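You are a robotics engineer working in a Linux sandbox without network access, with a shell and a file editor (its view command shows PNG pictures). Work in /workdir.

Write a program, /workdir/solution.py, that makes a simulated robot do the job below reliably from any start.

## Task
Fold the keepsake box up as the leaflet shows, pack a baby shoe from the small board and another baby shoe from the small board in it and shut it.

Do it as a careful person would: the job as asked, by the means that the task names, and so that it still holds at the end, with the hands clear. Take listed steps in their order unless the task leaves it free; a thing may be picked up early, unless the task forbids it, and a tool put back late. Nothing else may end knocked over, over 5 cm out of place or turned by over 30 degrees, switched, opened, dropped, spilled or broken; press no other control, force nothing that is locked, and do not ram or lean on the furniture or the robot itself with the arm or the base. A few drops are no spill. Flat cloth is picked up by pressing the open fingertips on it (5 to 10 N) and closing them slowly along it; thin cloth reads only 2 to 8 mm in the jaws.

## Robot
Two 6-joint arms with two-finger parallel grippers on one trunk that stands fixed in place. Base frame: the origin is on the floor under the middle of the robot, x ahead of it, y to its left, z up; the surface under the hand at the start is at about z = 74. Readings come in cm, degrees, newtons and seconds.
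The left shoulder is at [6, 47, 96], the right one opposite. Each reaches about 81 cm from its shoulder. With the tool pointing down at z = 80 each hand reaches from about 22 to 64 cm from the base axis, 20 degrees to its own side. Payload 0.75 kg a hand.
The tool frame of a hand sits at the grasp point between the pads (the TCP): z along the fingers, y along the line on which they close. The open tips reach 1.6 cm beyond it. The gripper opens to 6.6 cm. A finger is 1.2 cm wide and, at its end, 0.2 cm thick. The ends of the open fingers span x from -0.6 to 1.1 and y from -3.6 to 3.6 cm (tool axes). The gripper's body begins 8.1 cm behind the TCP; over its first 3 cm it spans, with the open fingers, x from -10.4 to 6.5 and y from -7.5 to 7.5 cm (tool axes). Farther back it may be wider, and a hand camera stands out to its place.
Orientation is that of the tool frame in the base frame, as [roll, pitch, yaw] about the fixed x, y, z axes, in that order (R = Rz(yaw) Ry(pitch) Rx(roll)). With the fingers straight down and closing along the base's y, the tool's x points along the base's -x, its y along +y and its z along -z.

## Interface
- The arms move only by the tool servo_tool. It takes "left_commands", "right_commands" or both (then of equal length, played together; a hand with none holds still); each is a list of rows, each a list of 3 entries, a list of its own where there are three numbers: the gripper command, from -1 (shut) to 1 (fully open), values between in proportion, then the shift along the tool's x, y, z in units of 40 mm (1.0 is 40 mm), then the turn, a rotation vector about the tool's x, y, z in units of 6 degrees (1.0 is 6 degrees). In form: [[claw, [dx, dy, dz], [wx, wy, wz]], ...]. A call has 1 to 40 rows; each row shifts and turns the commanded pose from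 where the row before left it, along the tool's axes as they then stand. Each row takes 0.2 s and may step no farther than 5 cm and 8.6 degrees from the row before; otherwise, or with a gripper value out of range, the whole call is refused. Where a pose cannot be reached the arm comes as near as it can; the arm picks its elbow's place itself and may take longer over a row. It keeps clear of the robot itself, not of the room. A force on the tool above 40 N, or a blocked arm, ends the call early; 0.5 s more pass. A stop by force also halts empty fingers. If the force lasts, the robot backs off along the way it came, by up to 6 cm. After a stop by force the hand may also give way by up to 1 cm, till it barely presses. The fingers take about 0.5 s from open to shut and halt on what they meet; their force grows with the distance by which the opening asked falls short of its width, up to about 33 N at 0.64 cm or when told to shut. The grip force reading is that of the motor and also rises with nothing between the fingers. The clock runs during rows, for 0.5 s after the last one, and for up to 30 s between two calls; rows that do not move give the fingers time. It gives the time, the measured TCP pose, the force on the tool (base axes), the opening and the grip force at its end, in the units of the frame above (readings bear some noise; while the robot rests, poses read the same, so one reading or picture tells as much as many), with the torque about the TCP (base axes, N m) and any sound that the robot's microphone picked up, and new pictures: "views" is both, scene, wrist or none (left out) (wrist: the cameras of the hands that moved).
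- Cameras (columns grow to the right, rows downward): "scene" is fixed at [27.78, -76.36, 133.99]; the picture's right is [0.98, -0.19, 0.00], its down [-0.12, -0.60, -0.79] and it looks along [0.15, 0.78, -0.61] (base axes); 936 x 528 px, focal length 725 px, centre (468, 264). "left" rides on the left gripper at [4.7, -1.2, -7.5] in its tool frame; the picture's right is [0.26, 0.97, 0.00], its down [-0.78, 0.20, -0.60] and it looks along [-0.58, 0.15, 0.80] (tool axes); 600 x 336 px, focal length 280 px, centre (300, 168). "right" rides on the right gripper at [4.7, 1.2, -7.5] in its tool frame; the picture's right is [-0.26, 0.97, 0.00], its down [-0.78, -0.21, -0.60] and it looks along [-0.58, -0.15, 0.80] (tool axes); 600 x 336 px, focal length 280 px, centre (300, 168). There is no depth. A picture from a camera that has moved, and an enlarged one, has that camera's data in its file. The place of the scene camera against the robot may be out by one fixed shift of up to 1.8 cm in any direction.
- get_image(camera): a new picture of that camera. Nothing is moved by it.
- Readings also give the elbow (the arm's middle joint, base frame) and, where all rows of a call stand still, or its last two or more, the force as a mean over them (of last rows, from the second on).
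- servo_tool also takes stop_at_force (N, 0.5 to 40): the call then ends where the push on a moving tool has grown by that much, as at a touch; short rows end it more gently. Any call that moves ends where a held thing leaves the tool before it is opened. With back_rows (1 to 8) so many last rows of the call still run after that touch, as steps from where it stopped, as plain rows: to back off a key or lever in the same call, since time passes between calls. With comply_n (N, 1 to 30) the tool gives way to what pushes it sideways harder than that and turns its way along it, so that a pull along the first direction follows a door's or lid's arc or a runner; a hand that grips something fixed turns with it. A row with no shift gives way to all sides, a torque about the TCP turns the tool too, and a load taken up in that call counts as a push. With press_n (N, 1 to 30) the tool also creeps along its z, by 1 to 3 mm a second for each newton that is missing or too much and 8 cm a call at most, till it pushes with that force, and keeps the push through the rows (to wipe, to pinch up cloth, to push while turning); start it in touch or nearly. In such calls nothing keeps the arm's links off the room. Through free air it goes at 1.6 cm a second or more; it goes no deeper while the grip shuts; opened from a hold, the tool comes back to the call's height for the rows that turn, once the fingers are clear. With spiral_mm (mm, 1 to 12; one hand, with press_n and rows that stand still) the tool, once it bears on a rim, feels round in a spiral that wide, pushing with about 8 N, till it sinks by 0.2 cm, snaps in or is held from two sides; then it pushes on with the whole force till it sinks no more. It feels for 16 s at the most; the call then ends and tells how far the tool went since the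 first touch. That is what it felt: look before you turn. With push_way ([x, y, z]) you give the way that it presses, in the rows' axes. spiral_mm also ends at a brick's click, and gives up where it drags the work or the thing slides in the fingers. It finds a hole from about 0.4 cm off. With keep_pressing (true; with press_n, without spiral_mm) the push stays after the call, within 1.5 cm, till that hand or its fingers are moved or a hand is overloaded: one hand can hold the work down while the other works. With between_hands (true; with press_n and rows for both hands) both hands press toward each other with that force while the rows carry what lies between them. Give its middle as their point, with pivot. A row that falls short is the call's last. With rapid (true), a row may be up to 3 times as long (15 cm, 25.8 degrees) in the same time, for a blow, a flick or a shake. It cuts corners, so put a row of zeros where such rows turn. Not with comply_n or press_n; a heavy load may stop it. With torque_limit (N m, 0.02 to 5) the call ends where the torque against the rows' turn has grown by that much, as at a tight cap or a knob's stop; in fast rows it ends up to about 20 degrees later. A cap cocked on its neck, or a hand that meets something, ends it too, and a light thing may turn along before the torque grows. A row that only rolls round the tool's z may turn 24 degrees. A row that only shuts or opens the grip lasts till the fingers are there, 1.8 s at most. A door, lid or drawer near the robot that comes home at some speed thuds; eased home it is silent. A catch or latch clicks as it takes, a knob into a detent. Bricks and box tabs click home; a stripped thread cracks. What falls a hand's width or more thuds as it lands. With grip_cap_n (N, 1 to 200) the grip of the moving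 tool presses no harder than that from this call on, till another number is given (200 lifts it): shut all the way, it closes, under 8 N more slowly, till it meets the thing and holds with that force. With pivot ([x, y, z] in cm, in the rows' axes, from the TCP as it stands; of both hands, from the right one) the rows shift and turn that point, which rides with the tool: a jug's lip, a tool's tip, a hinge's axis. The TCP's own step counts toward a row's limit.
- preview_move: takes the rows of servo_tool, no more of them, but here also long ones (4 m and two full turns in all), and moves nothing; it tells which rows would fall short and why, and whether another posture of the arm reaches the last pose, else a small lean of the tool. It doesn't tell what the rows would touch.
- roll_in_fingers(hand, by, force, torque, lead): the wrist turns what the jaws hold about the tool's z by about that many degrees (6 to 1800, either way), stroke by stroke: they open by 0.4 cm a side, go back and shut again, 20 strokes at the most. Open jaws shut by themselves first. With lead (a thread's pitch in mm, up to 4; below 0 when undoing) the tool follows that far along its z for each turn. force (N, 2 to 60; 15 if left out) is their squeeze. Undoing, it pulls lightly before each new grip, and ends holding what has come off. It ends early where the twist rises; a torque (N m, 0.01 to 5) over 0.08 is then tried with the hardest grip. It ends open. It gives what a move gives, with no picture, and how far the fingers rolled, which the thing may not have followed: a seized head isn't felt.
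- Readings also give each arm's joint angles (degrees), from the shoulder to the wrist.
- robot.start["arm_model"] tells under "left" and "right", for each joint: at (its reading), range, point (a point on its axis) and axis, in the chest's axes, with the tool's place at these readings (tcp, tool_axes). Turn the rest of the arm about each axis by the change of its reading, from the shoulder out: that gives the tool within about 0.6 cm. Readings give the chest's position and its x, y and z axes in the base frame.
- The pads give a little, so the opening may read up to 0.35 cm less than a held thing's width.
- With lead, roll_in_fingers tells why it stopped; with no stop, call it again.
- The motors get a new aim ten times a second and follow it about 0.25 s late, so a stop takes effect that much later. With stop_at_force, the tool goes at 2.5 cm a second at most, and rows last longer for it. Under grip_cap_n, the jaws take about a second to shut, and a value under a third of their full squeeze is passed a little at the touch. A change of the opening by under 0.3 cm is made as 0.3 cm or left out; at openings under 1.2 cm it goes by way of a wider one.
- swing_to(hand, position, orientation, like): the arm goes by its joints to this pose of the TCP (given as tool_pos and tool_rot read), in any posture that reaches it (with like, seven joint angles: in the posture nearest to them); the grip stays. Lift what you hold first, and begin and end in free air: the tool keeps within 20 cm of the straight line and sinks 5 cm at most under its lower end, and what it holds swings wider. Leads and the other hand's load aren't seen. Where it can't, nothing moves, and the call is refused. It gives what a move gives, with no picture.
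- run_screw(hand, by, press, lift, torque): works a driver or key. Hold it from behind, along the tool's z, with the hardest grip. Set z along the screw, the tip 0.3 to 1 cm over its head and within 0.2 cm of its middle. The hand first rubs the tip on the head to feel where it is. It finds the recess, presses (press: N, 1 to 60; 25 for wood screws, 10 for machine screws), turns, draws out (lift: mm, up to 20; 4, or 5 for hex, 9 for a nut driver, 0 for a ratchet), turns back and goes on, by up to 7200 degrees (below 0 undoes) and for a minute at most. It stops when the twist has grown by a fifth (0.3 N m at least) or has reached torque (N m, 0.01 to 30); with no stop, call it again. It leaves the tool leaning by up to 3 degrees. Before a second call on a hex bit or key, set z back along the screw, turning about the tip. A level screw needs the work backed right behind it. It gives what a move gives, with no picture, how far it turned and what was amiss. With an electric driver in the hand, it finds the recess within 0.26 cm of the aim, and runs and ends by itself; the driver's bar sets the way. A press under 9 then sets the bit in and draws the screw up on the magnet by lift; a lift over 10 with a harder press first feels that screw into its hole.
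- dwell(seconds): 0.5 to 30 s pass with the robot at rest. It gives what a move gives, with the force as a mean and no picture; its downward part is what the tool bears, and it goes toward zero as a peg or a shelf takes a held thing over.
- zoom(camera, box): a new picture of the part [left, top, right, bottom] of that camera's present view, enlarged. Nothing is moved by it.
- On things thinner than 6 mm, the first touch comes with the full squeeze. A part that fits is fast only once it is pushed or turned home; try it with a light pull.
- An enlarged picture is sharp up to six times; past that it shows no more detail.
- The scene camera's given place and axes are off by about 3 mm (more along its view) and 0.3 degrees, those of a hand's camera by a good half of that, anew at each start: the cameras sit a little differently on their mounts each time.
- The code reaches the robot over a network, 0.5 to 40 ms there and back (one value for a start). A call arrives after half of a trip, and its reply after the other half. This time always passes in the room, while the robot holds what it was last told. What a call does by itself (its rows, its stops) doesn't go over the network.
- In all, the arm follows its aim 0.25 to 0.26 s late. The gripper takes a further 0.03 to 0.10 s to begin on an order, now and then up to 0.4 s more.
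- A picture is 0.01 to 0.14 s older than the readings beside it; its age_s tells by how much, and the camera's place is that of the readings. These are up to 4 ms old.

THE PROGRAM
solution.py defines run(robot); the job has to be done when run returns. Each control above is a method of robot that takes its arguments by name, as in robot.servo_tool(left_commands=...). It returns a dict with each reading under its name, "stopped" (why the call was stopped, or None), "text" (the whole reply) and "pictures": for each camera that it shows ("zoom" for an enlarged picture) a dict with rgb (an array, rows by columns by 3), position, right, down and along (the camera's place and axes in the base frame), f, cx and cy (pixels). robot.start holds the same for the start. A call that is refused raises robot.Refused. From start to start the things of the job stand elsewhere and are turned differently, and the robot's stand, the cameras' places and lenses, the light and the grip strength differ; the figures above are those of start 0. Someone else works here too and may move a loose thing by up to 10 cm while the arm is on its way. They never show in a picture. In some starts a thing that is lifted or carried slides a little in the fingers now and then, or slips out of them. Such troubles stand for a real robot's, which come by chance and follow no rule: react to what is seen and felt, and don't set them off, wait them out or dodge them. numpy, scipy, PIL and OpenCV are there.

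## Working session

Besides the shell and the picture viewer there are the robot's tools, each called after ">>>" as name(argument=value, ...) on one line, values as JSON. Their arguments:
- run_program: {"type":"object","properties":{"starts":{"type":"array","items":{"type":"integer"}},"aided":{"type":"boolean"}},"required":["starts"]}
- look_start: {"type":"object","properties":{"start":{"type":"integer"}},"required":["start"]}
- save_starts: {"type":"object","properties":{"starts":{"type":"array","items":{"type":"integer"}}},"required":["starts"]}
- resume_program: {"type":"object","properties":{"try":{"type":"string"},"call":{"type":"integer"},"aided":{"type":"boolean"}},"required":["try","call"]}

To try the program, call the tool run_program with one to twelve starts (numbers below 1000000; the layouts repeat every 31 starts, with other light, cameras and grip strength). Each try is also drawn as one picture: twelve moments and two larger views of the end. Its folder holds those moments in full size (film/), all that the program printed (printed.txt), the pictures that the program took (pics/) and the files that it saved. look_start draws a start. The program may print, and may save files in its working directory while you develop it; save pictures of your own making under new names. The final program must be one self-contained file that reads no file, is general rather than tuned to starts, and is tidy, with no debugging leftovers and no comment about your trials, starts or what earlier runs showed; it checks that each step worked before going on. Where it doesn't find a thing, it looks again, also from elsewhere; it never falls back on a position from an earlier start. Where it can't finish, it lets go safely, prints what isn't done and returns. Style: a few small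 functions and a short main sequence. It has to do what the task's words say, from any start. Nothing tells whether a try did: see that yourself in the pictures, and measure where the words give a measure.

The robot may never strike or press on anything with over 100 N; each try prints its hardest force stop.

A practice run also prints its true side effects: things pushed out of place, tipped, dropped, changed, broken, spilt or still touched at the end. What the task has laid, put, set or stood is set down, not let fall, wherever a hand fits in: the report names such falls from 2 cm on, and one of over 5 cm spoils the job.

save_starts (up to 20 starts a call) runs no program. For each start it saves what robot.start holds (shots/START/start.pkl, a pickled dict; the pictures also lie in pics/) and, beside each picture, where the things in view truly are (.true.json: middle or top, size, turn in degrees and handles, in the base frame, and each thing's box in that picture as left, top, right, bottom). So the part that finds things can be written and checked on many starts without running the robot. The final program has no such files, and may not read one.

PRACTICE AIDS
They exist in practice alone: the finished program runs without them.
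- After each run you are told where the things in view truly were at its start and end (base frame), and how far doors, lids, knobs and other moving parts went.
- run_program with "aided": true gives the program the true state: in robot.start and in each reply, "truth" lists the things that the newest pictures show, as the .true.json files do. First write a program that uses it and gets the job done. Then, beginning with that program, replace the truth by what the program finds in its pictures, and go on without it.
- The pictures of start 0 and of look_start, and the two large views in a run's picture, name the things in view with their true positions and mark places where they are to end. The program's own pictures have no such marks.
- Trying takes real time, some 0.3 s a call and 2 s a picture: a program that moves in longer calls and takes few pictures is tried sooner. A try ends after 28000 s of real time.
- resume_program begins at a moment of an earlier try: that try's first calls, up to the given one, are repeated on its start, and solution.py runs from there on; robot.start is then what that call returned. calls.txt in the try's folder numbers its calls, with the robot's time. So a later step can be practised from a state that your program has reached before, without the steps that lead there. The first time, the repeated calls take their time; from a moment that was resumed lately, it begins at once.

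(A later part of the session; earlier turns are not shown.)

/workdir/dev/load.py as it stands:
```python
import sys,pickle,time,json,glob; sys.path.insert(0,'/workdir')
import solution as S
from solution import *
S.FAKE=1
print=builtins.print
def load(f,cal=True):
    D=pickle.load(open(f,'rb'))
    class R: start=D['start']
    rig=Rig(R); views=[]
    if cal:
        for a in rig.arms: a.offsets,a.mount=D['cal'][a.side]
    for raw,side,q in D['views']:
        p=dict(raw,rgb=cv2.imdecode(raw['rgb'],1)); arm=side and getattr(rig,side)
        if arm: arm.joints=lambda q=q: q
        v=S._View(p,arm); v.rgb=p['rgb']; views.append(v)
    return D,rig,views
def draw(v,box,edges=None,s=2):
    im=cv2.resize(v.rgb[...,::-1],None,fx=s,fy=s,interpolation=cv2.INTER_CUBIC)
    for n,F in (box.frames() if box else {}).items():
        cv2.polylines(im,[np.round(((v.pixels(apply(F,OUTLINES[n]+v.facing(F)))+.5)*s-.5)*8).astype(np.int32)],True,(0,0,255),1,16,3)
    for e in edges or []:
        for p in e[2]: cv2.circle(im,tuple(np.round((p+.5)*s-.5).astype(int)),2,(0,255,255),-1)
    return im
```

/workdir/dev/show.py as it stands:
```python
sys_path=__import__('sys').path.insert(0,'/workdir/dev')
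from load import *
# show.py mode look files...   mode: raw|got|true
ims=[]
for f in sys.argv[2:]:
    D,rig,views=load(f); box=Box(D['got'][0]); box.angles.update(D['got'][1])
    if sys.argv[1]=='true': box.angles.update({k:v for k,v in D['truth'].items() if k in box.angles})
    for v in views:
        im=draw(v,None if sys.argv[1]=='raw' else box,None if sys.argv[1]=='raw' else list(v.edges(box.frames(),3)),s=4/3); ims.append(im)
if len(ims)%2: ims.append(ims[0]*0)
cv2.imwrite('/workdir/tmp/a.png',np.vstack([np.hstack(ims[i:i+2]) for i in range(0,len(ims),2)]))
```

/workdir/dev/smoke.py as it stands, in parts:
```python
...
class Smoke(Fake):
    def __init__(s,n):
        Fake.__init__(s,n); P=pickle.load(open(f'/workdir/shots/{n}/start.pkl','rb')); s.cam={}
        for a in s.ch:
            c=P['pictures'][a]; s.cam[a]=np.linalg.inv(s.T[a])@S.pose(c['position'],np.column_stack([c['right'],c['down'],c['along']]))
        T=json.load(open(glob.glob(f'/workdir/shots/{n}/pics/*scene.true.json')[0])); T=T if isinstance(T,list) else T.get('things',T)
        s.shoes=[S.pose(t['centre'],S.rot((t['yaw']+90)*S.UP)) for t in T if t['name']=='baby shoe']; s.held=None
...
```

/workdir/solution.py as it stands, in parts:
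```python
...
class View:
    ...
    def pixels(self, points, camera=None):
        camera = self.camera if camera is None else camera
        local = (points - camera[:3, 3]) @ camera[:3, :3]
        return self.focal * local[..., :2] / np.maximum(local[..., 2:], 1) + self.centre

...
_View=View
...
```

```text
truly, parts that move: keepsake box right side turns from 90 (shut) to 0 (open) degrees: -0 at the start, -0 to 148.3 on the way, 89.6 at the end; keepsake box back wall turns from 90 (shut) to 0 (open) degrees: -0 at the start, -0.9 to 90.4 on the way, 87.9 at the end; keepsake box right back ear turns from 90 (shut) to 0 (open) degrees: 0 at the start, -34.5 to 153.8 on the way, 89.6 at the end; keepsake box front wall turns from 90 (shut) to 0 (open) degrees: -0 at the start, -1 to 90.5 on the way, 89.5 at the end; keepsake box right front ear turns from 90 (shut) to 0 (open) degrees: -0 at the start, -34.6 to 153.3 on the way, 89.6 at the end; keepsake box left side turns from 90 (shut) to 0 (open) degrees: -0 at the start, -0 to 155 on the way, 90.2 at the end; keepsake box left back ear turns from 90 (shut) to 0 (open) degrees: 0 at the start, -59.6 to 153.7 on the way, 89.5 at the end; keepsake box lid turns from 90 (shut) to 0 (open) degrees: 0 at the start, -0.4 to 94.1 on the way, 94.1 at the end

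start 21: the program ran to its end; ended at 1345 s after 755 calls; force stops 0; side effects: none; picture: runs/077_start21/film.png
truly, at the start (base frame, cm): keepsake box middle [46.2, -3.4, 74.1], turned -158.0 degrees; baby shoe middle [53.7, 28.5, 76.2], turned -75.0 degrees; keepsake box inside top [46.2, -3.5, 74.3], turned -158.0 degrees; baby shoe middle [40.0, 25.4, 76.2], turned -80.0 degrees; keepsake box right side middle [36.0, -7.4, 74.1], turned to -0.0 degrees (shut 90.0, open 0.0); keepsake box right front ear middle [32.1, 2.6, 74.1], turned to -0.0 degrees (shut 90.0, open 0.0); keepsake box right back ear middle [40.0, -17.4, 74.1], turned to 0.0 degrees (shut 90.0, open 0.0); small board middle [46.9, 27.0, 74.2], turned -78.0 degrees; keepsake box inner wall middle [39.9, 12.5, 74.1], turned to -0.0 degrees (shut 90.0, open 0.0); keepsake box front wall middle [42.2, 6.8, 74.1], turned to -0.0 degrees (shut 90.0, open 0.0); keepsake box back wall middle [50.2, -13.5, 74.1], turned to -0.0 degrees (shut 90.0, open 0.0); keepsake box wall top middle [41.0, 9.7, 74.1], turned to -0.0 degrees (shut 90.0, open 0.0); keepsake box right lid wing middle [45.0, -27.1, 74.1], turned to 0.0 degrees (shut 90.0, open 0.0); keepsake box left front ear middle [52.4, 10.6, 74.1], turned to -0.0 degrees (shut 90.0, open 0.0); keepsake box left side middle [56.3, 0.6, 74.1], turned to -0.0 degrees (shut 90.0, open 0.0); keepsake box lid middle [54.0, -23.2, 74.1], turned to 0.0 degrees (shut 90.0, open 0.0)
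truly, at the end (base frame, cm): keepsake box wall top middle [36.0, 3.5, 79.7], turned to 80.9 degrees (shut 90.0, open 0.0); keepsake box front wall middle [36.0, 3.8, 76.9], turned to 89.6 degrees (shut 90.0, open 0.0); keepsake box inner wall middle [36.0, 3.1, 77.0], turned to 98.2 degrees (shut 90.0, open 0.0); small board middle [46.9, 26.8, 74.2], turned -78.0 degrees; keepsake box lid middle [35.8, -5.1, 79.4], turned to 93.9 degrees (shut 90.0, open 0.0); keepsake box right side middle [27.7, -4.2, 76.9], turned to 89.6 degrees (shut 90.0, open 0.0); keepsake box right lid wing middle [28.1, -4.6, 77.3], turned to 90.6 degrees (shut 90.0, open 0.0); keepsake box back wall middle [35.7, -12.6, 76.9], turned to 87.9 degrees (shut 90.0, open 0.0); keepsake box right back ear middle [30.4, -12.1, 76.9], turned to 89.5 degrees (shut 90.0, open 0.0); keepsake box left side middle [44.0, -4.5, 76.9], turned to 89.6 degrees (shut 90.0, open 0.0)
truly, parts that move: keepsake box right side turns from 90 (shut) to 0 (open) degrees: -0 at the start, -0 to 151.4 on the way, 89.6 at the end; keepsake box right front ear turns from 90 (shut) to 0 (open) degrees: -0 at the start, -45.3 to 152.9 on the way, 89.6 at the end; keepsake box right back ear turns from 90 (shut) to 0 (open) degrees: 0 at the start, -45.2 to 154.1 on the way, 89.5 at the end; keepsake box inner wall turns from 90 (shut) to 0 (open) degrees: -0 at the start, -0.1 to 109.1 on the way, 98.2 at the end; keepsake box front wall turns from 90 (shut) to 0 (open) degrees: -0 at the start, -1.8 to 90.5 on the way, 89.6 at the end; keepsake box back wall turns from 90 (shut) to 0 (open) degrees: -0 at the start, -0.9 to 90.4 on the way, 87.9 at the end; keepsake box wall top turns from 90 (shut) to 0 (open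) degrees: -0 at the start, -0.1 to 98 on the way, 80.9 at the end; keepsake box right lid wing turns from 90 (shut) to 0 (open) degrees: 0 at the start, 0 to 159.7 on the way, 90.6 at the end

start 23: the program ran to its end; ended at 1282 s after 728 calls; force stops 0; side effects: none; picture: runs/077_start23/film.png
truly, at the start (base frame, cm): keepsake box middle [41.4, -10.1, 74.1], turned -162.0 degrees; baby shoe middle [35.7, 25.1, 76.2], turned 121.0 degrees; keepsake box inside top [41.4, -10.2, 74.3], turned -162.0 degrees; baby shoe middle [48.1, 31.6, 76.2], turned 116.0 degrees; small board middle [41.9, 28.3, 74.2], turned 118.0 degrees; keepsake box front wall middle [38.0, 0.4, 74.1], turned to -0.0 degrees (shut 90.0, open 0.0); keepsake box wall top middle [37.1, 3.3, 74.1], turned to -0.0 degrees (shut 90.0, open 0.0); keepsake box inner wall middle [36.1, 6.2, 74.1], turned to -0.0 degrees (shut 90.0, open 0.0); keepsake box right side middle [31.0, -13.4, 74.1], turned to -0.0 degrees (shut 90.0, open 0.0); keepsake box left front ear middle [48.4, 3.5, 74.1], turned to -0.0 degrees (shut 90.0, open 0.0); keepsake box left side middle [51.7, -6.7, 74.1], turned to -0.0 degrees (shut 90.0, open 0.0); keepsake box back wall middle [44.7, -20.5, 74.1], turned to -0.0 degrees (shut 90.0, open 0.0); keepsake box right back ear middle [34.3, -23.6, 74.1], turned to 0.0 degrees (shut 90.0, open 0.0); keepsake box left back ear middle [55.0, -17.0, 74.1], turned to 0.0 degrees (shut 90.0, open 0.0); keepsake box leaflet middle [70.0, -3.3, 87.3], turned -87.0 degrees; keepsake box lid middle [47.9, -30.4, 74.1], turned to 0.0 degrees (shut 90.0, open 0.0)
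truly, at the end (base frame, cm): keepsake box wall top middle [34.8, 3.9, 79.7], turned to 81.6 degrees (shut 90.0, open 0.0); keepsake box front wall middle [34.8, 4.3, 76.9], turned to 89.6 degrees (shut 90.0, open 0.0); keepsake box inner wall middle [34.8, 3.6, 77.0], turned to 97.5 degrees (shut 90.0, open 0.0); small board middle [42.2, 27.9, 74.2], turned 118.0 degrees; keepsake box lid middle [34.6, -4.6, 79.4], turned to 94.1 degrees (shut 90.0, open 0.0); keepsake box right side middle [26.5, -3.7, 76.9], turned to 89.9 degrees (shut 90.0, open 0.0); keepsake box right lid wing middle [27.0, -4.2, 77.3], turned to 91.3 degrees (shut 90.0, open 0.0); keepsake box back wall middle [34.5, -12.2, 76.9], turned to 87.8 degrees (shut 90.0, open 0.0); keepsake box left side middle [42.8, -4.1, 76.9], turned to 89.8 degrees (shut 90.0, open 0.0)
truly, parts that move: keepsake box front wall turns from 90 (shut) to 0 (open) degrees: -0 at the start, -3.1 to 90.5 on the way, 89.6 at the end; keepsake box wall top turns from 90 (shut) to 0 (open) degrees: -0 at the start, -0 to 98.2 on the way, 81.6 at the end; keepsake box inner wall turns from 90 (shut) to 0 (open) degrees: -0 at the start, -0.1 to 109.9 on the way, 97.5 at the end; keepsake box right side turns from 90 (shut) to 0 (open) degrees: -0 at the start, -0 to 156.4 on the way, 89.9 at the end; keepsake box left front ear turns from 90 (shut) to 0 (open) degrees: -0 at the start, -62.1 to 148.8 on the way, 89.6 at the end; keepsake box left side turns from 90 (shut) to 0 (open) degrees: -0 at the start, -0 to 156.1 on the way, 89.8 at the end; keepsake box back wall turns from 90 (shut) to 0 (open) degrees: -0 at the start, -1 to 90.4 on the way, 87.8 at the end; keepsake box right back ear turns from 90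 (shut) to 0 (open) degrees: 0 at the start, -61.7 to 154 on the way, 89.5 at the end
```

```bash
cd /workdir; for d in runs/077*; do echo "== $d"; grep -E "TROUBLE|LOST|STOP|STAGE (shut|shoes)|SHORT|Not done|thud" $d/log.txt | grep -v "left the tool" | cut -c1-200; done
```

```text
== runs/077_start1
#660 STAGE shoes
STOP 703 stopped in row 32 (right hand): the force on the tool passed its limit at 42 N (the readings are from after the stop); the commanded pose is now the m
#703 TROUBLE a move was stopped: stopped in row 32 (right hand): the force on the tool passed its limit at 42 N (the readings are from after the stop); the commanded pose is now the measured one
#756 TROUBLE the box is not to be seen
#765 TROUBLE the box is not to be seen
#767 Not done: the lid is not over the box
== runs/077_start11
#648 STAGE shoes
#723 STAGE shut
== runs/077_start13
#675 STAGE shoes
#750 STAGE shut
== runs/077_start17
#703 STAGE shoes
#778 STAGE shut
== runs/077_start18
#503 LOST 1.2 4 19 11 ahead1.38 g1.06 [ -7.6 -23.4   1.1] F[0.2 0.7 1.5] w6.56  [31.5, 5.7, 21.0]
#503 TROUBLE the finger slipped off the near wing
#702 STAGE shoes
#777 STAGE shut
== runs/077_start19
#661 TROUBLE the shoe is not in the jaws
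#694 STAGE shoes
#769 STAGE shut
== runs/077_start2
#544 LOST 1.4 13 19 11 ahead0.11 g1.51 [ -7.7 -23.    1.1] F[-5.1 -3.  -4.1] w6.6 nwg=11 [32.5, 6.0, 24.0]
#544 TROUBLE the finger slipped off the near wing
STOP 572 stopped in row 3 (right hand): the force on the tool passed its limit at 46 N (the readings are from after the stop); the commanded pose is now the me
#572 TROUBLE a move was stopped: stopped in row 3 (right hand): the force on the tool passed its limit at 46 N (the readings are from after the stop); the commanded pose is now the measured one
STOP 588 stopped in row 3 (right hand): the force on the tool passed its limit at 48 N (the readings are from after the stop); the commanded pose is now the me
#588 TROUBLE a move was stopped: stopped in row 3 (right hand): the force on the tool passed its limit at 48 N (the readings are from after the stop); the commanded pose is now the measured one
#756 STAGE shoes
#831 STAGE shut
== runs/077_start20
#482 LOST 1.1 4 14 11 ahead1.70 g1.31 [ -7.2 -23.    1.5] F[ 2.4  1.8 -1.6] w6.56  [33.7, 5.4, 22.0]
#482 TROUBLE the finger slipped off the near wing
#669 STAGE shoes
#744 STAGE shut
== runs/077_start21
#680 STAGE shoes
#755 STAGE shut
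== runs/077_start23
#653 STAGE shoes
#728 STAGE shut
== runs/077_start3
STOP 34 stopped in row 4 (left hand): the force on the tool passed its limit at 40 N (the readings are from after the stop); the commanded pose is now the mea
#34 TROUBLE a move was stopped: stopped in row 4 (left hand): the force on the tool passed its limit at 40 N (the readings are from after the stop); the commanded pose is now the measured one
#646 TROUBLE the shoe is not in the jaws
#679 STAGE shoes
#754 STAGE shut
== runs/077_start9
SOUND 245 heard: thud
#247 TROUBLE the box is not to be seen
#252 TROUBLE in stand_back the box is not to be seen
#261 TROUBLE in stand_back the box is not to be seen
#270 TROUBLE in stand_back the box is not to be seen
#279 TROUBLE in stand_back the box is not to be seen
#286 Not done: the box was not found again
```

```bash
cd /workdir; grep -A60 "STAGE sides" runs/077_start9/log.txt | cut -c1-200
```

```text
#182 STAGE sides
#182 carry right -8.15 29.02 [ 41.6  -8.8 -16.4] [38.  -4.5  0. ]
#186 look approach [167, 25] [ 41.7  -8.7 -16.3] moved [0.1 0.1 0.1] err [-0.1 -0.4 -0.3] !near back ear:-22(-31)
#193 look stand_back [137, 146] [38.1 -4.7 -0.2] moved [ 0.1 -0.2 -0.2] err [-0.1 -0.5 -0.2] !near back ear:-22(-30)
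#197 look approach [40, 145] [38.  -4.6 -0.1] moved [-0.1  0.   0.1] err [-0.2 -0.4 -0.1] !near back ear:-22(-30)
#200 look action [130] [38.  -4.8 -0.1] moved [ 0.  -0.1 -0. ] err [-0.2 -0.4 -0.1] !near back ear:-22(-30)
#201 around [ -8.9 -12.7   3.1] F[1.  1.1 1. ] w6.56 nbe=-30 nw=90 [38.2, -4.4, 0.0]
#202 clamp [ -8.3 -12.1   3.2] F[-1.3 -1.8 -0.7] w0.18 nw=89 [38.2, -4.4, 0.0]
#204 peak154 [-6.3 -3.2  3.2] F[ 4.2  8.6 -2.6] w0.22 nbe=155 nw=89 [38.1, -4.4, 0.0]
#205 open [-3.7 -7.7  2.9] F[ 1.7  2.9 -1.3] w3.98 nbe=91 nw=91 [38.0, -4.5, 0.0]
#211 look stand_back [145, 140] [37.9 -4.9 -0.7] moved [-0.1 -0.1 -0.6] err [-0.1 -0.5 -0.7] near back ear:92>84(91)
#215 look approach [133, 54] [37.8 -4.7 -0.8] moved [-0.1  0.2 -0.1] err [-0.2 -0.3 -0.8] !near back ear:84(91)
#218 look action [122] [37.9 -4.9 -1. ] moved [ 0.  -0.3 -0.2] err [-0.1 -0.5 -1. ] !near back ear:84(91)
#219 around [-9.  12.2  3.4] F[ 0.7 -1.8  1.6] w6.56 nfe=-30 nw=91 [38.0, -4.4, 0.0]
#220 clamp [-8.2 12.   3.2] F[-2.8  2.9  0.7] w0.18 nw=92 [38.0, -4.4, 0.0]
#222 peak154 [-6.1  4.3  3.2] F[-3.6  6.9  7.4] w0.18 nfe=153 nw=92 [38.1, -4.5, 0.0]
#223 open [-3.6  7.7  2.9] F[ 1.7 -3.  -1.1] w4.04 nfe=90 nw=91 [38.1, -4.5, -1.0]
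#229 look stand_back [148, 143] [38.  -5.  -0.9] moved [ 0.1 -0.   0. ] err [-0.1 -0.5  0.1] near front ear:92>94(90) !near back ear:84(91)
#229 carry right 8.15 44.88 [38.  -5.  -0.9] [ 33.  -16.3   0. ]
#233 look approach [129, 61] [37.6 -4.7 -0.8] moved [-0.4  0.3  0.1] err [-0.5 -0.2  0.2] !near back ear:84(91)
#240 look stand_back [125, 113] [ 33.1 -16.3  -0.1] moved [ 0.1  0.  -0.1] err [-0.2 -0.5 -0.1] !near back ear:84(91)
#244 look approach [23, 110] [ 33.1 -16.3   0.1] moved [-0.  -0.   0.1] err [-0.2 -0.5  0.1] !near back ear:84(91)
SOUND 245 heard: thud
#247 look action [13] [ 17.1 -11.9  -0.8] moved [-16.    4.4  -0.9] err [-15.2 -10.4  25.2] !near back ear:84(91)
#247 TROUBLE the box is not to be seen
#252 look stand_back [0, 13] [ 16.8 -11.3  -0.2] moved [-0.3  0.6  0.7] err [-15.5  -9.8  25.8] far front ear:-23>-22(-22) !near back ear:84(91)
#252 TROUBLE in stand_back the box is not to be seen
#261 look stand_back [0, 12] [ 16.9 -12.   -0.1] moved [-0.1  5.5  0.1] err [-15.4 -10.5  25.9] far front ear:-22>-22(-22) !near back ear:84(91)
#261 TROUBLE in stand_back the box is not to be seen
#270 look stand_back [5, 14] [19.3 -6.4 -6.9] moved [ 0.8  9.6 -2.9] err [-13.   -4.9  19.1] far front ear:-22>-14(-22) !near back ear:84(91)
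#270 TROUBLE in stand_back the box is not to be seen
#279 look stand_back [0, 13] [ 16.9 -11.7  -0.2] moved [-1.2  4.1  2.7] err [-15.4 -10.2  25.8] far front ear:-14>-14(-22) !near back ear:84(91)
#279 TROUBLE in stand_back the box is not to be seen
#286 Not done: the box was not found again
```

View /workdir/runs/077_start9/film.png

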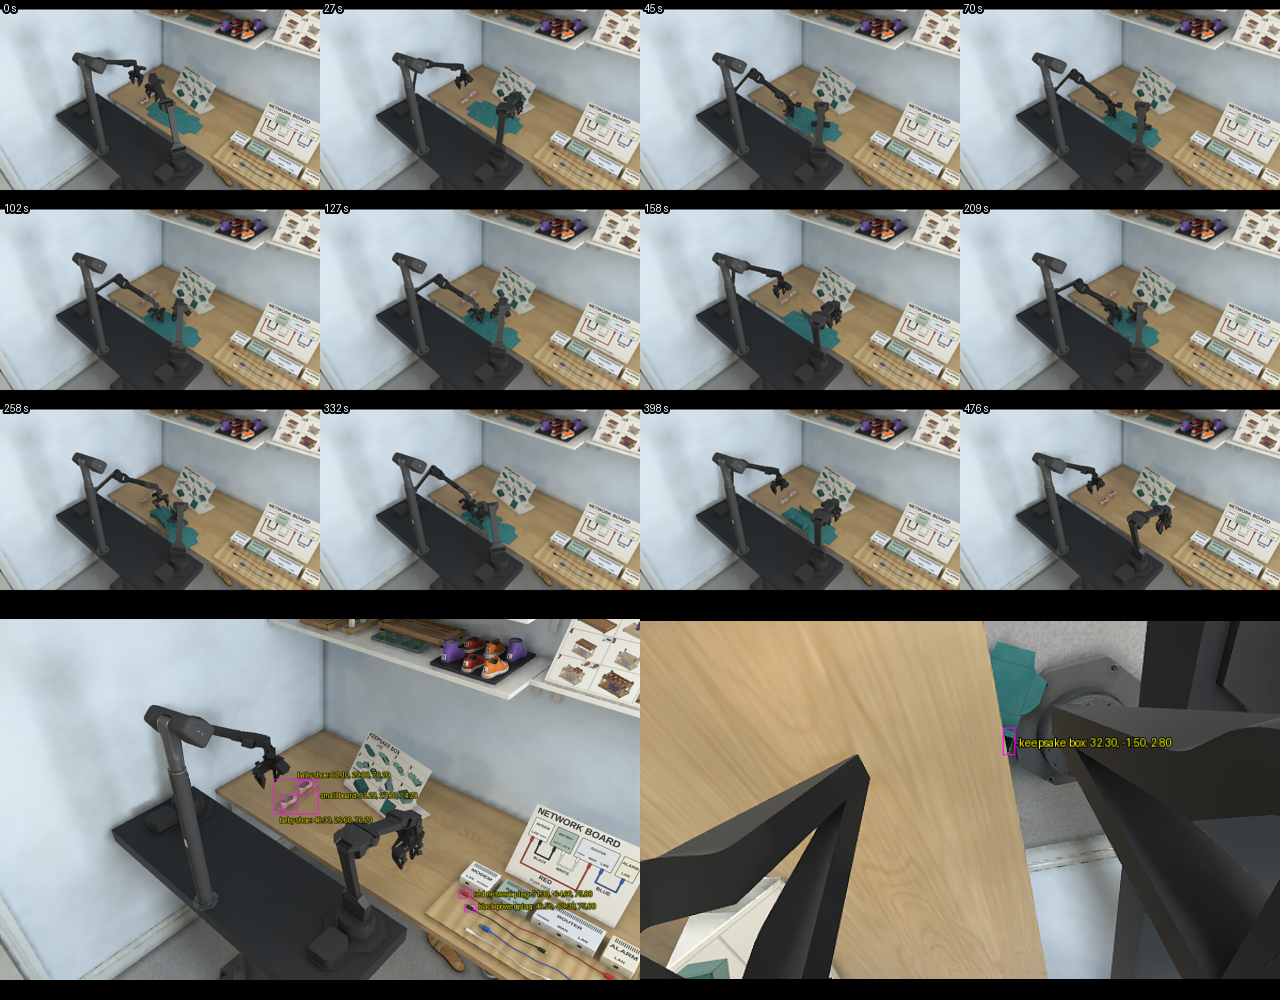

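```bash
cd /workdir; sed -n 240,248p runs/077_start9/calls.txt | cut -c1-250; python3 dev/show.py got runs/077_start9/look0244.pkl runs/077_start9/look0247.pkl
```

```text
240 424.6 s get_image
241 431.5 s servo_tool
242 432.5 s dwell
243 432.5 s get_image
244 432.5 s get_image
245 435.4 s servo_tool
246 436.4 s dwell
247 436.4 s get_image
248 437.9 s servo_tool
```

View /workdir/tmp/a.png

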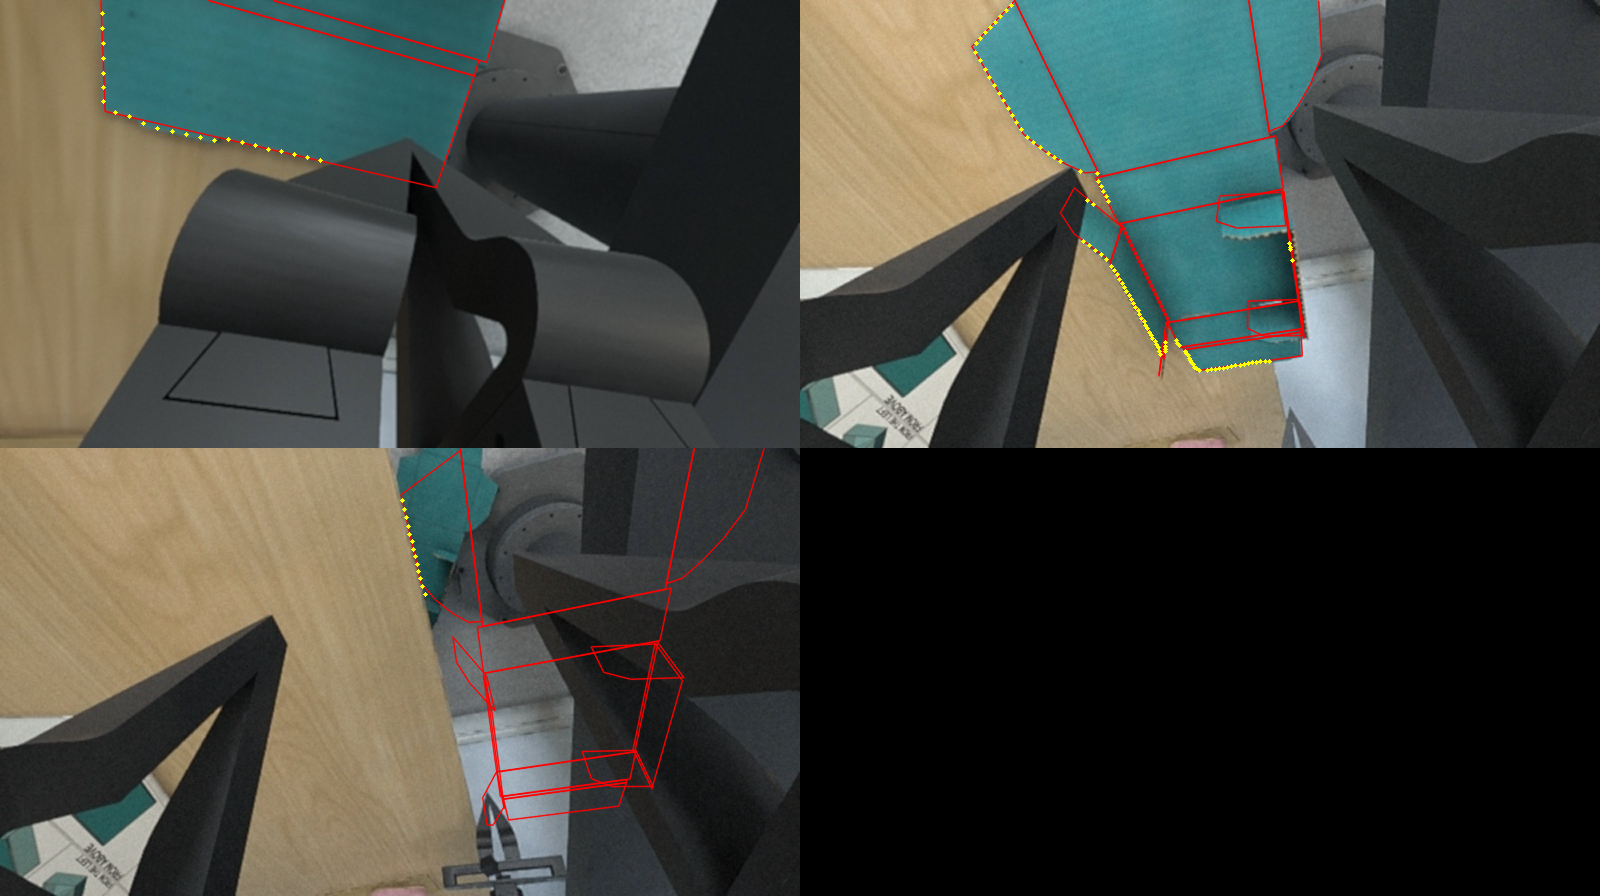

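```bash
cd /workdir; cat dev/show.py; ls shots | wc -l; ls shots | sort -n | tr '\n' ' '
```

```text
sys_path=__import__('sys').path.insert(0,'/workdir/dev')
from load import *
# show.py mode look files...   mode: raw|got|true
ims=[]
for f in sys.argv[2:]:
    D,rig,views=load(f); box=Box(D['got'][0]); box.angles.update(D['got'][1])
    if sys.argv[1]=='true': box.angles.update({k:v for k,v in D['truth'].items() if k in box.angles})
    for v in views:
        im=draw(v,None if sys.argv[1]=='raw' else box,None if sys.argv[1]=='raw' else list(v.edges(box.frames(),3)),s=4/3); ims.append(im)
if len(ims)%2: ims.append(ims[0]*0)
cv2.imwrite('/workdir/tmp/a.png',np.vstack([np.hstack(ims[i:i+2]) for i in range(0,len(ims),2)]))
31
0 1 2 3 4 5 6 7 8 9 10 11 12 13 14 15 16 17 18 19 20 21 22 23 24 25 26 27 28 29 30 
```

```bash
cd /workdir; cat dev/load.py | head -40; cat > tmp/edge.py <<'EOF'
import sys; sys.path.insert(0,'/workdir/dev')
from load import *
import solution as S
ims=[]
for n in range(31):
    P=pickle.load(open(f'/workdir/shots/{n}/start.pkl','rb'))
    x,y=np.meshgrid(np.arange(5,75,.5),np.arange(-55,55,.5),indexing='ij'); pts=np.stack([x,y,0*x+74],-1)
    v=S._View(P['pictures']['scene']); px=v.pixels(pts).astype(np.float32)
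    im=cv2.remap(P['pictures']['scene']['rgb'][...,::-1].copy(),px[...,0],px[...,1],1)[::-1,::-1].copy()
    for xx in (20,25,30): 
        r=int((75-xx)/.5); im[r,::4]=(0,0,255)
    cv2.putText(im,str(n),(3,14),0,.5,(0,0,255),2); ims.append(im)
ims+=[ims[0]*0]*4
cv2.imwrite('/workdir/tmp/a.png',np.vstack([np.hstack(ims[i:i+7]) for i in range(0,35,7)]))
EOF
python3 tmp/edge.py
```

```text
import sys,pickle,time,json,glob; sys.path.insert(0,'/workdir')
import solution as S
from solution import *
S.FAKE=1
print=builtins.print
def load(f,cal=True):
    D=pickle.load(open(f,'rb'))
    class R: start=D['start']
    rig=Rig(R); views=[]
    if cal:
        for a in rig.arms: a.offsets,a.mount=D['cal'][a.side]
    for raw,side,q in D['views']:
        p=dict(raw,rgb=cv2.imdecode(raw['rgb'],1)); arm=side and getattr(rig,side)
        if arm: arm.joints=lambda q=q: q
        v=S._View(p,arm); v.rgb=p['rgb']; views.append(v)
    return D,rig,views
def draw(v,box,edges=None,s=2):
    im=cv2.resize(v.rgb[...,::-1],None,fx=s,fy=s,interpolation=cv2.INTER_CUBIC)
    for n,F in (box.frames() if box else {}).items():
        cv2.polylines(im,[np.round(((v.pixels(apply(F,OUTLINES[n]+v.facing(F)))+.5)*s-.5)*8).astype(np.int32)],True,(0,0,255),1,16,3)
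    for e in edges or []:
        for p in e[2]: cv2.circle(im,tuple(np.round((p+.5)*s-.5).astype(int)),2,(0,255,255),-1)
    return im
```

View /workdir/tmp/a.png

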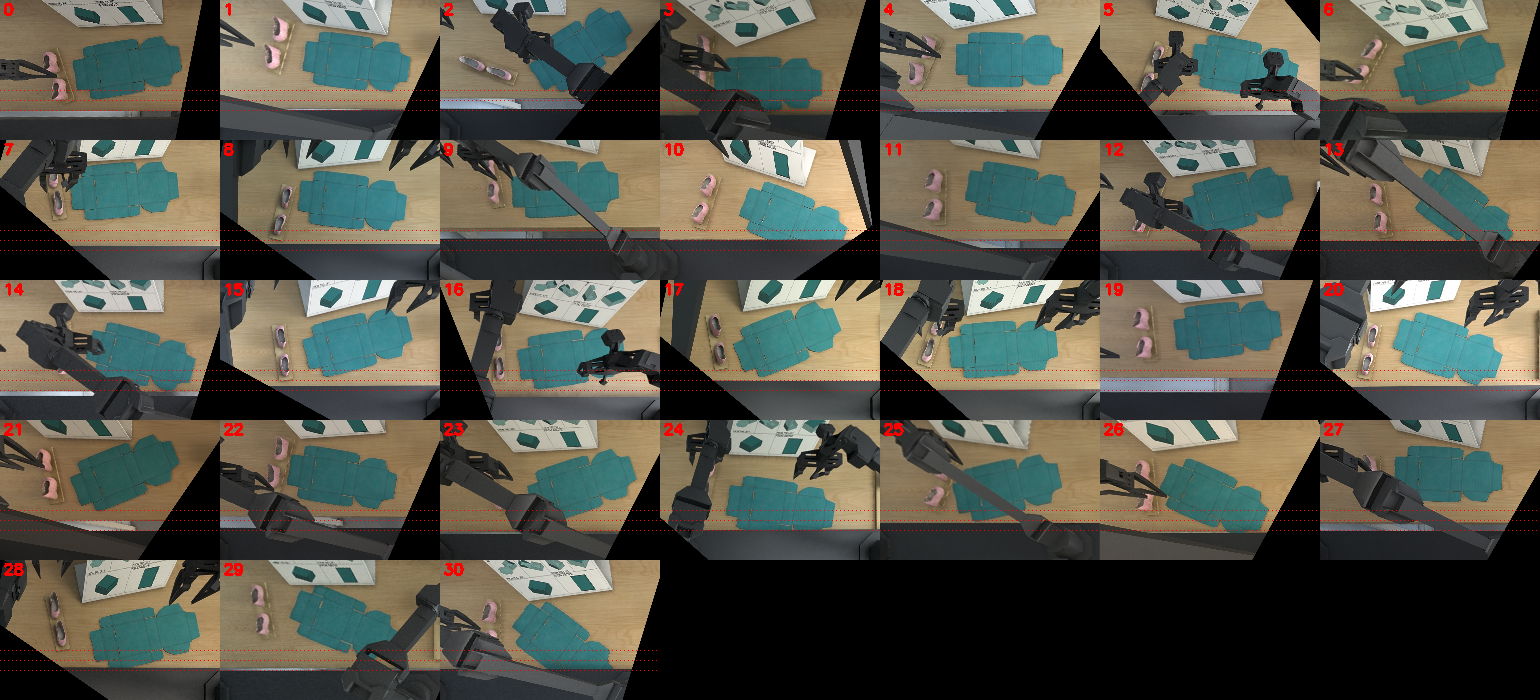

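```bash
cd /workdir; grep -A70 "STAGE shoes" runs/077_start1/log.txt | cut -c1-230
```

```text
#660 STAGE shoes
#664 look stand_back [147, 186] [32.4  6.4  7.4] moved [-0.  0.  0.] err [ 0.8 -0.2 -0.6] !near back ear:96(90)
#664 carry left 8.15 43.11 [32.4  6.4  7.4] [33.7  0.7  3.7]
#668 look approach [45, 183] [32.2  6.5  7.5] moved [-0.1  0.1  0.1] err [ 0.6 -0.1 -0.5] !near back ear:96(90)
#675 look stand_back [146, 210] [34.   0.8  3.1] moved [ 0.3  0.1 -0.6] err [ 0.7 -0.2  0.1] !near back ear:96(90)
#675 carry right 8.15 48.26 [34.   0.8  3.1] [35. -5.  0.]
#679 look approach [139, 54] [33.8  0.7  2.9] moved [-0.2 -0.1 -0.2] err [ 0.5 -0.3 -0.1] !near back ear:96(90)
#686 look stand_back [141, 217] [35.1 -4.7  0.2] moved [0.1 0.3 0.2] err [ 0.7 -0.2  0.2] !near back ear:96(90)
#690 look approach [17, 207] [35.  -4.5  0.2] moved [-0.1  0.2  0.1] err [ 0.6 -0.   0.2] !near back ear:96(90)
#693 look bring_over [204] [35.2 -4.6  0.1] moved [ 0.2 -0.1 -0.1] err [ 0.8 -0.1  0.1] !near back ear:96(90)
#693 hold [0.1 7.4 6.2] F[ 1.4 -1.8 11.8] w0.0 fw=90 nw=90 nbe=90 fbe=82 flap=55 nwg=92 [34.4, -4.5, 0.0]
#695 clamp [  0.1 -30.    1.8] F[-3.2 -0.5  6. ] w0.22 flap=54 fwg=102 nwg=92 fw=90 nw=90 nbe=90 [34.4, -4.5, 0.0]
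#696 lift [  0.  -13.5  20.7] F[-3.2 -4.8  0.3] w0.2 tilt=1 flap=53 lid=37 fwg=102 nwg=92 fw=89 nw=90 nbe=90 [34.5, -4.6, 1.0]
#697 lift [  0.1 -25.8  12.8] F[ 2.6  1.7 -0.4] w0.2 tilt=1 flap=57 lid=17 fwg=102 nwg=92 fw=89 nw=90 nbe=90 [34.4, -4.5, 0.0]
#701 look lift_lid [165] [35.1 -4.8  0.2] moved [-0.1 -0.2  0.1] err [ 0.7 -0.3  0.2] back:22>25(13) !lid:0(14) !near back ear:96(90)
#702 behind [  0.2 -26.6   6.3] F[-1.5 -0.5  0.7] w0.0 flap=55 lid=14 fwg=102 nwg=92 fw=89 nw=90 nbe=90 [34.4, -4.5, 0.0]
STOP 703 stopped in row 32 (right hand): the force on the tool passed its limit at 42 N (the readings are from after the stop); the commanded pose is now the m
#703 TROUBLE a move was stopped: stopped in row 32 (right hand): the force on the tool passed its limit at 42 N (the readings are from after the stop); the commanded pose is now the measured one
#709 look stand_back [144, 142] [35.2  5.3  2.4] moved [ 0.1 10.1  2.1] err [ 0.4 -0.4  0.4] back:90>32(59) lid:42>19(28)
#713 look approach [31, 167] [35.4  5.1  0.6] moved [ 0.2 -0.2 -1.8] err [ 0.6 -0.6 -1.4]
#716 look bring_over [154] [35.9  5.1 -0. ] moved [ 0.5 -0.  -0.6] err [ 1.1 -0.6 -2. ] !back:29(23) !flap:46(54)
#716 hold [-0.5  7.3  6.1] F[ 0.5 -1.4 10.7] w0.0 fw=89 nw=89 fbe=89 nbe=90 back=23 flap=54 [34.8, 5.7, 2.0]
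#717 behind [ -0.2 -24.9   9.7] F[-1.7 -1.9  1.1] w0.0 flap=54 lid=28 fw=89 nwg=89 nw=89 fwg=102 fbe=89 [34.8, 5.7, 2.0]
#718 push [ 1.7 -6.3 12.1] F[ -5.3 -13.8  25.9] w6.6 lid=62 fwg=102 nwg=89 flap=54 back=58 fw=89 fbe=100 [35.7, 7.1, 7.0]
#719 left off [ 1.6 -6.5 10.3] F[ 2.6 -4.2 12.2] w6.6 lid=60 fwg=102 back=63 nwg=90 fbe=113 nbe=132 flap=54 fw=89 nw=89 [35.7, 7.3, 7.0]
#720 lowered [-0.1 -5.8  5.9] F[-0.7  0.8  0.1] w6.29 lid=37 back=40 fwg=102 nwg=91 fbe=89 nbe=90 flap=54 fw=89 nw=89 [34.4, 15.0, 3.0]
#722 look push_lid_over [84] [35.6  1.8 -0.7] moved [-0.3 -3.3 -0.6] err [  1.2 -13.2  -3.7] lid:60>44(37) !back:85(40)
#726 look stand_back [138, 122] [34.7 15.2  1.4] moved [-0.9 13.4  2.1] err [ 0.6 -0.1 -0.6] back:85>31(40) lid:44>29(37)
#730 look approach [35, 125] [34.8 15.   1.4] moved [ 0.2 -0.3 -0.1] err [ 0.7 -0.3 -0.6] !lid:29(37)
#733 look bring_over [134] [34.5 15.   1.9] moved [-0.4  0.   0.5] err [ 0.4 -0.5  0.9] !lid:29(37)
#733 hold [0.3 7.2 6.1] F[ 3.2 -1.2  8. ] w0.0 nw=89 fw=89 nbe=90 fbe=89 back=29 nwg=91 [34.1, 15.5, 1.0]
#734 behind [ -0.  -24.2  10.7] F[-1.8 -1.4  0.5] w0.0 flap=54 lid=31 nw=89 fw=89 fwg=102 nwg=91 nbe=90 [34.1, 15.5, 1.0]
#735 push [ 1.6 -6.5 11.7] F[-1.2 -9.6 20.1] w6.6 lid=61 fwg=102 nwg=90 flap=53 back=60 nw=89 fbe=100 [35.0, 17.0, 6.0]
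#736 left off [ 1.5 -6.8 10.1] F[ 1.4 -3.   9.6] w6.6 lid=59 back=64 fwg=102 nwg=91 fbe=111 nbe=128 flap=53 fw=89 nw=89 [34.9, 17.1, 6.0]
#737 lowered [-0.1 -5.9  6. ] F[ 3.3  3.4 -1.6] w6.26 lid=39 back=44 fwg=102 fbe=89 nwg=91 nbe=90 flap=53 fw=89 nw=89 [33.8, 24.1, 2.0]
#739 look push_lid_over [63] [34.4 24.3  1.7] moved [-0.1  9.3 -0.2] err [ 0.6  0.2 -0.3] lid:60>0(39) !back:71(44)
#743 look stand_back [85, 75] [34.2 22.7  0.4] moved [-0.2 -1.6 -1.2] err [ 0.6 -1.9 -0.6] back:71>52(44) lid:0>0(31)
#747 look approach [34, 71] [34.5 23.3 -0.1] moved [ 0.3  0.6 -0.5] err [ 0.9 -1.3 -1.1] !back:54(29) !lid:0(31)
#750 look bring_over [71] [34.7 23.4 -0.8] moved [ 0.2  0.1 -0.7] err [ 1.1 -1.2 -1.8] !back:54(29) !lid:0(31)
#750 hold [-0.6  7.4  5.8] F[ 0.1 -1.2  4.2] w0.0 nw=89 fw=89 nbe=90 fbe=89 back=29 nwg=90 [33.6, 24.6, 1.0]
#751 behind [ -0.2 -24.9   9.5] F[-1.4 -2.   1. ] w0.0 lid=31 flap=53 nw=89 fw=89 fwg=102 nwg=90 nbe=90 [33.6, 24.6, 1.0]
#752 push [ 0.8 -6.5  9.2] F[ 1.2 -1.2  7.8] w6.6 lid=62 fwg=101 back=57 fbe=91 nw=89 fw=89 nbe=93 [33.7, 27.6, 1.0]
#753 left off [ 0.7 -6.7  8.7] F[ 1.  -1.5  3.7] w6.6 lid=62 flap=53 back=58 fwg=101 fbe=92 nbe=95 nwg=90 fw=89 nw=89 [33.7, 27.6, 1.0]
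#754 lowered [ 0.1 -5.9  5.5] F[ 2.4  5.3 -1.6] w6.29 lid=38 back=41 fwg=101 fbe=89 flap=53 nwg=90 nbe=90 fw=89 nw=89 [33.1, 33.3, 1.0]
#756 look push_lid_over [46] [33.8 22.   0.4] moved [-0.9 -1.5  1.2] err [  0.7 -11.3  -0.6] lid:60>17(38) !back:90(41)
#756 TROUBLE the box is not to be seen
#761 look stand_back [56, 12] [34.  29.4  3.3] moved [0.2 7.5 2.9] err [ 0.8 -4.8  1.3] back:90>73(30) lid:17>13(32)
#765 look approach [27, 10] [34.2 30.   1.1] moved [ 0.2  0.6 -2.2] err [ 1.  -4.2 -0.9] !back:69(30) !lid:11(32)
#765 TROUBLE the box is not to be seen
#767 Not done: the lid is not over the box
```

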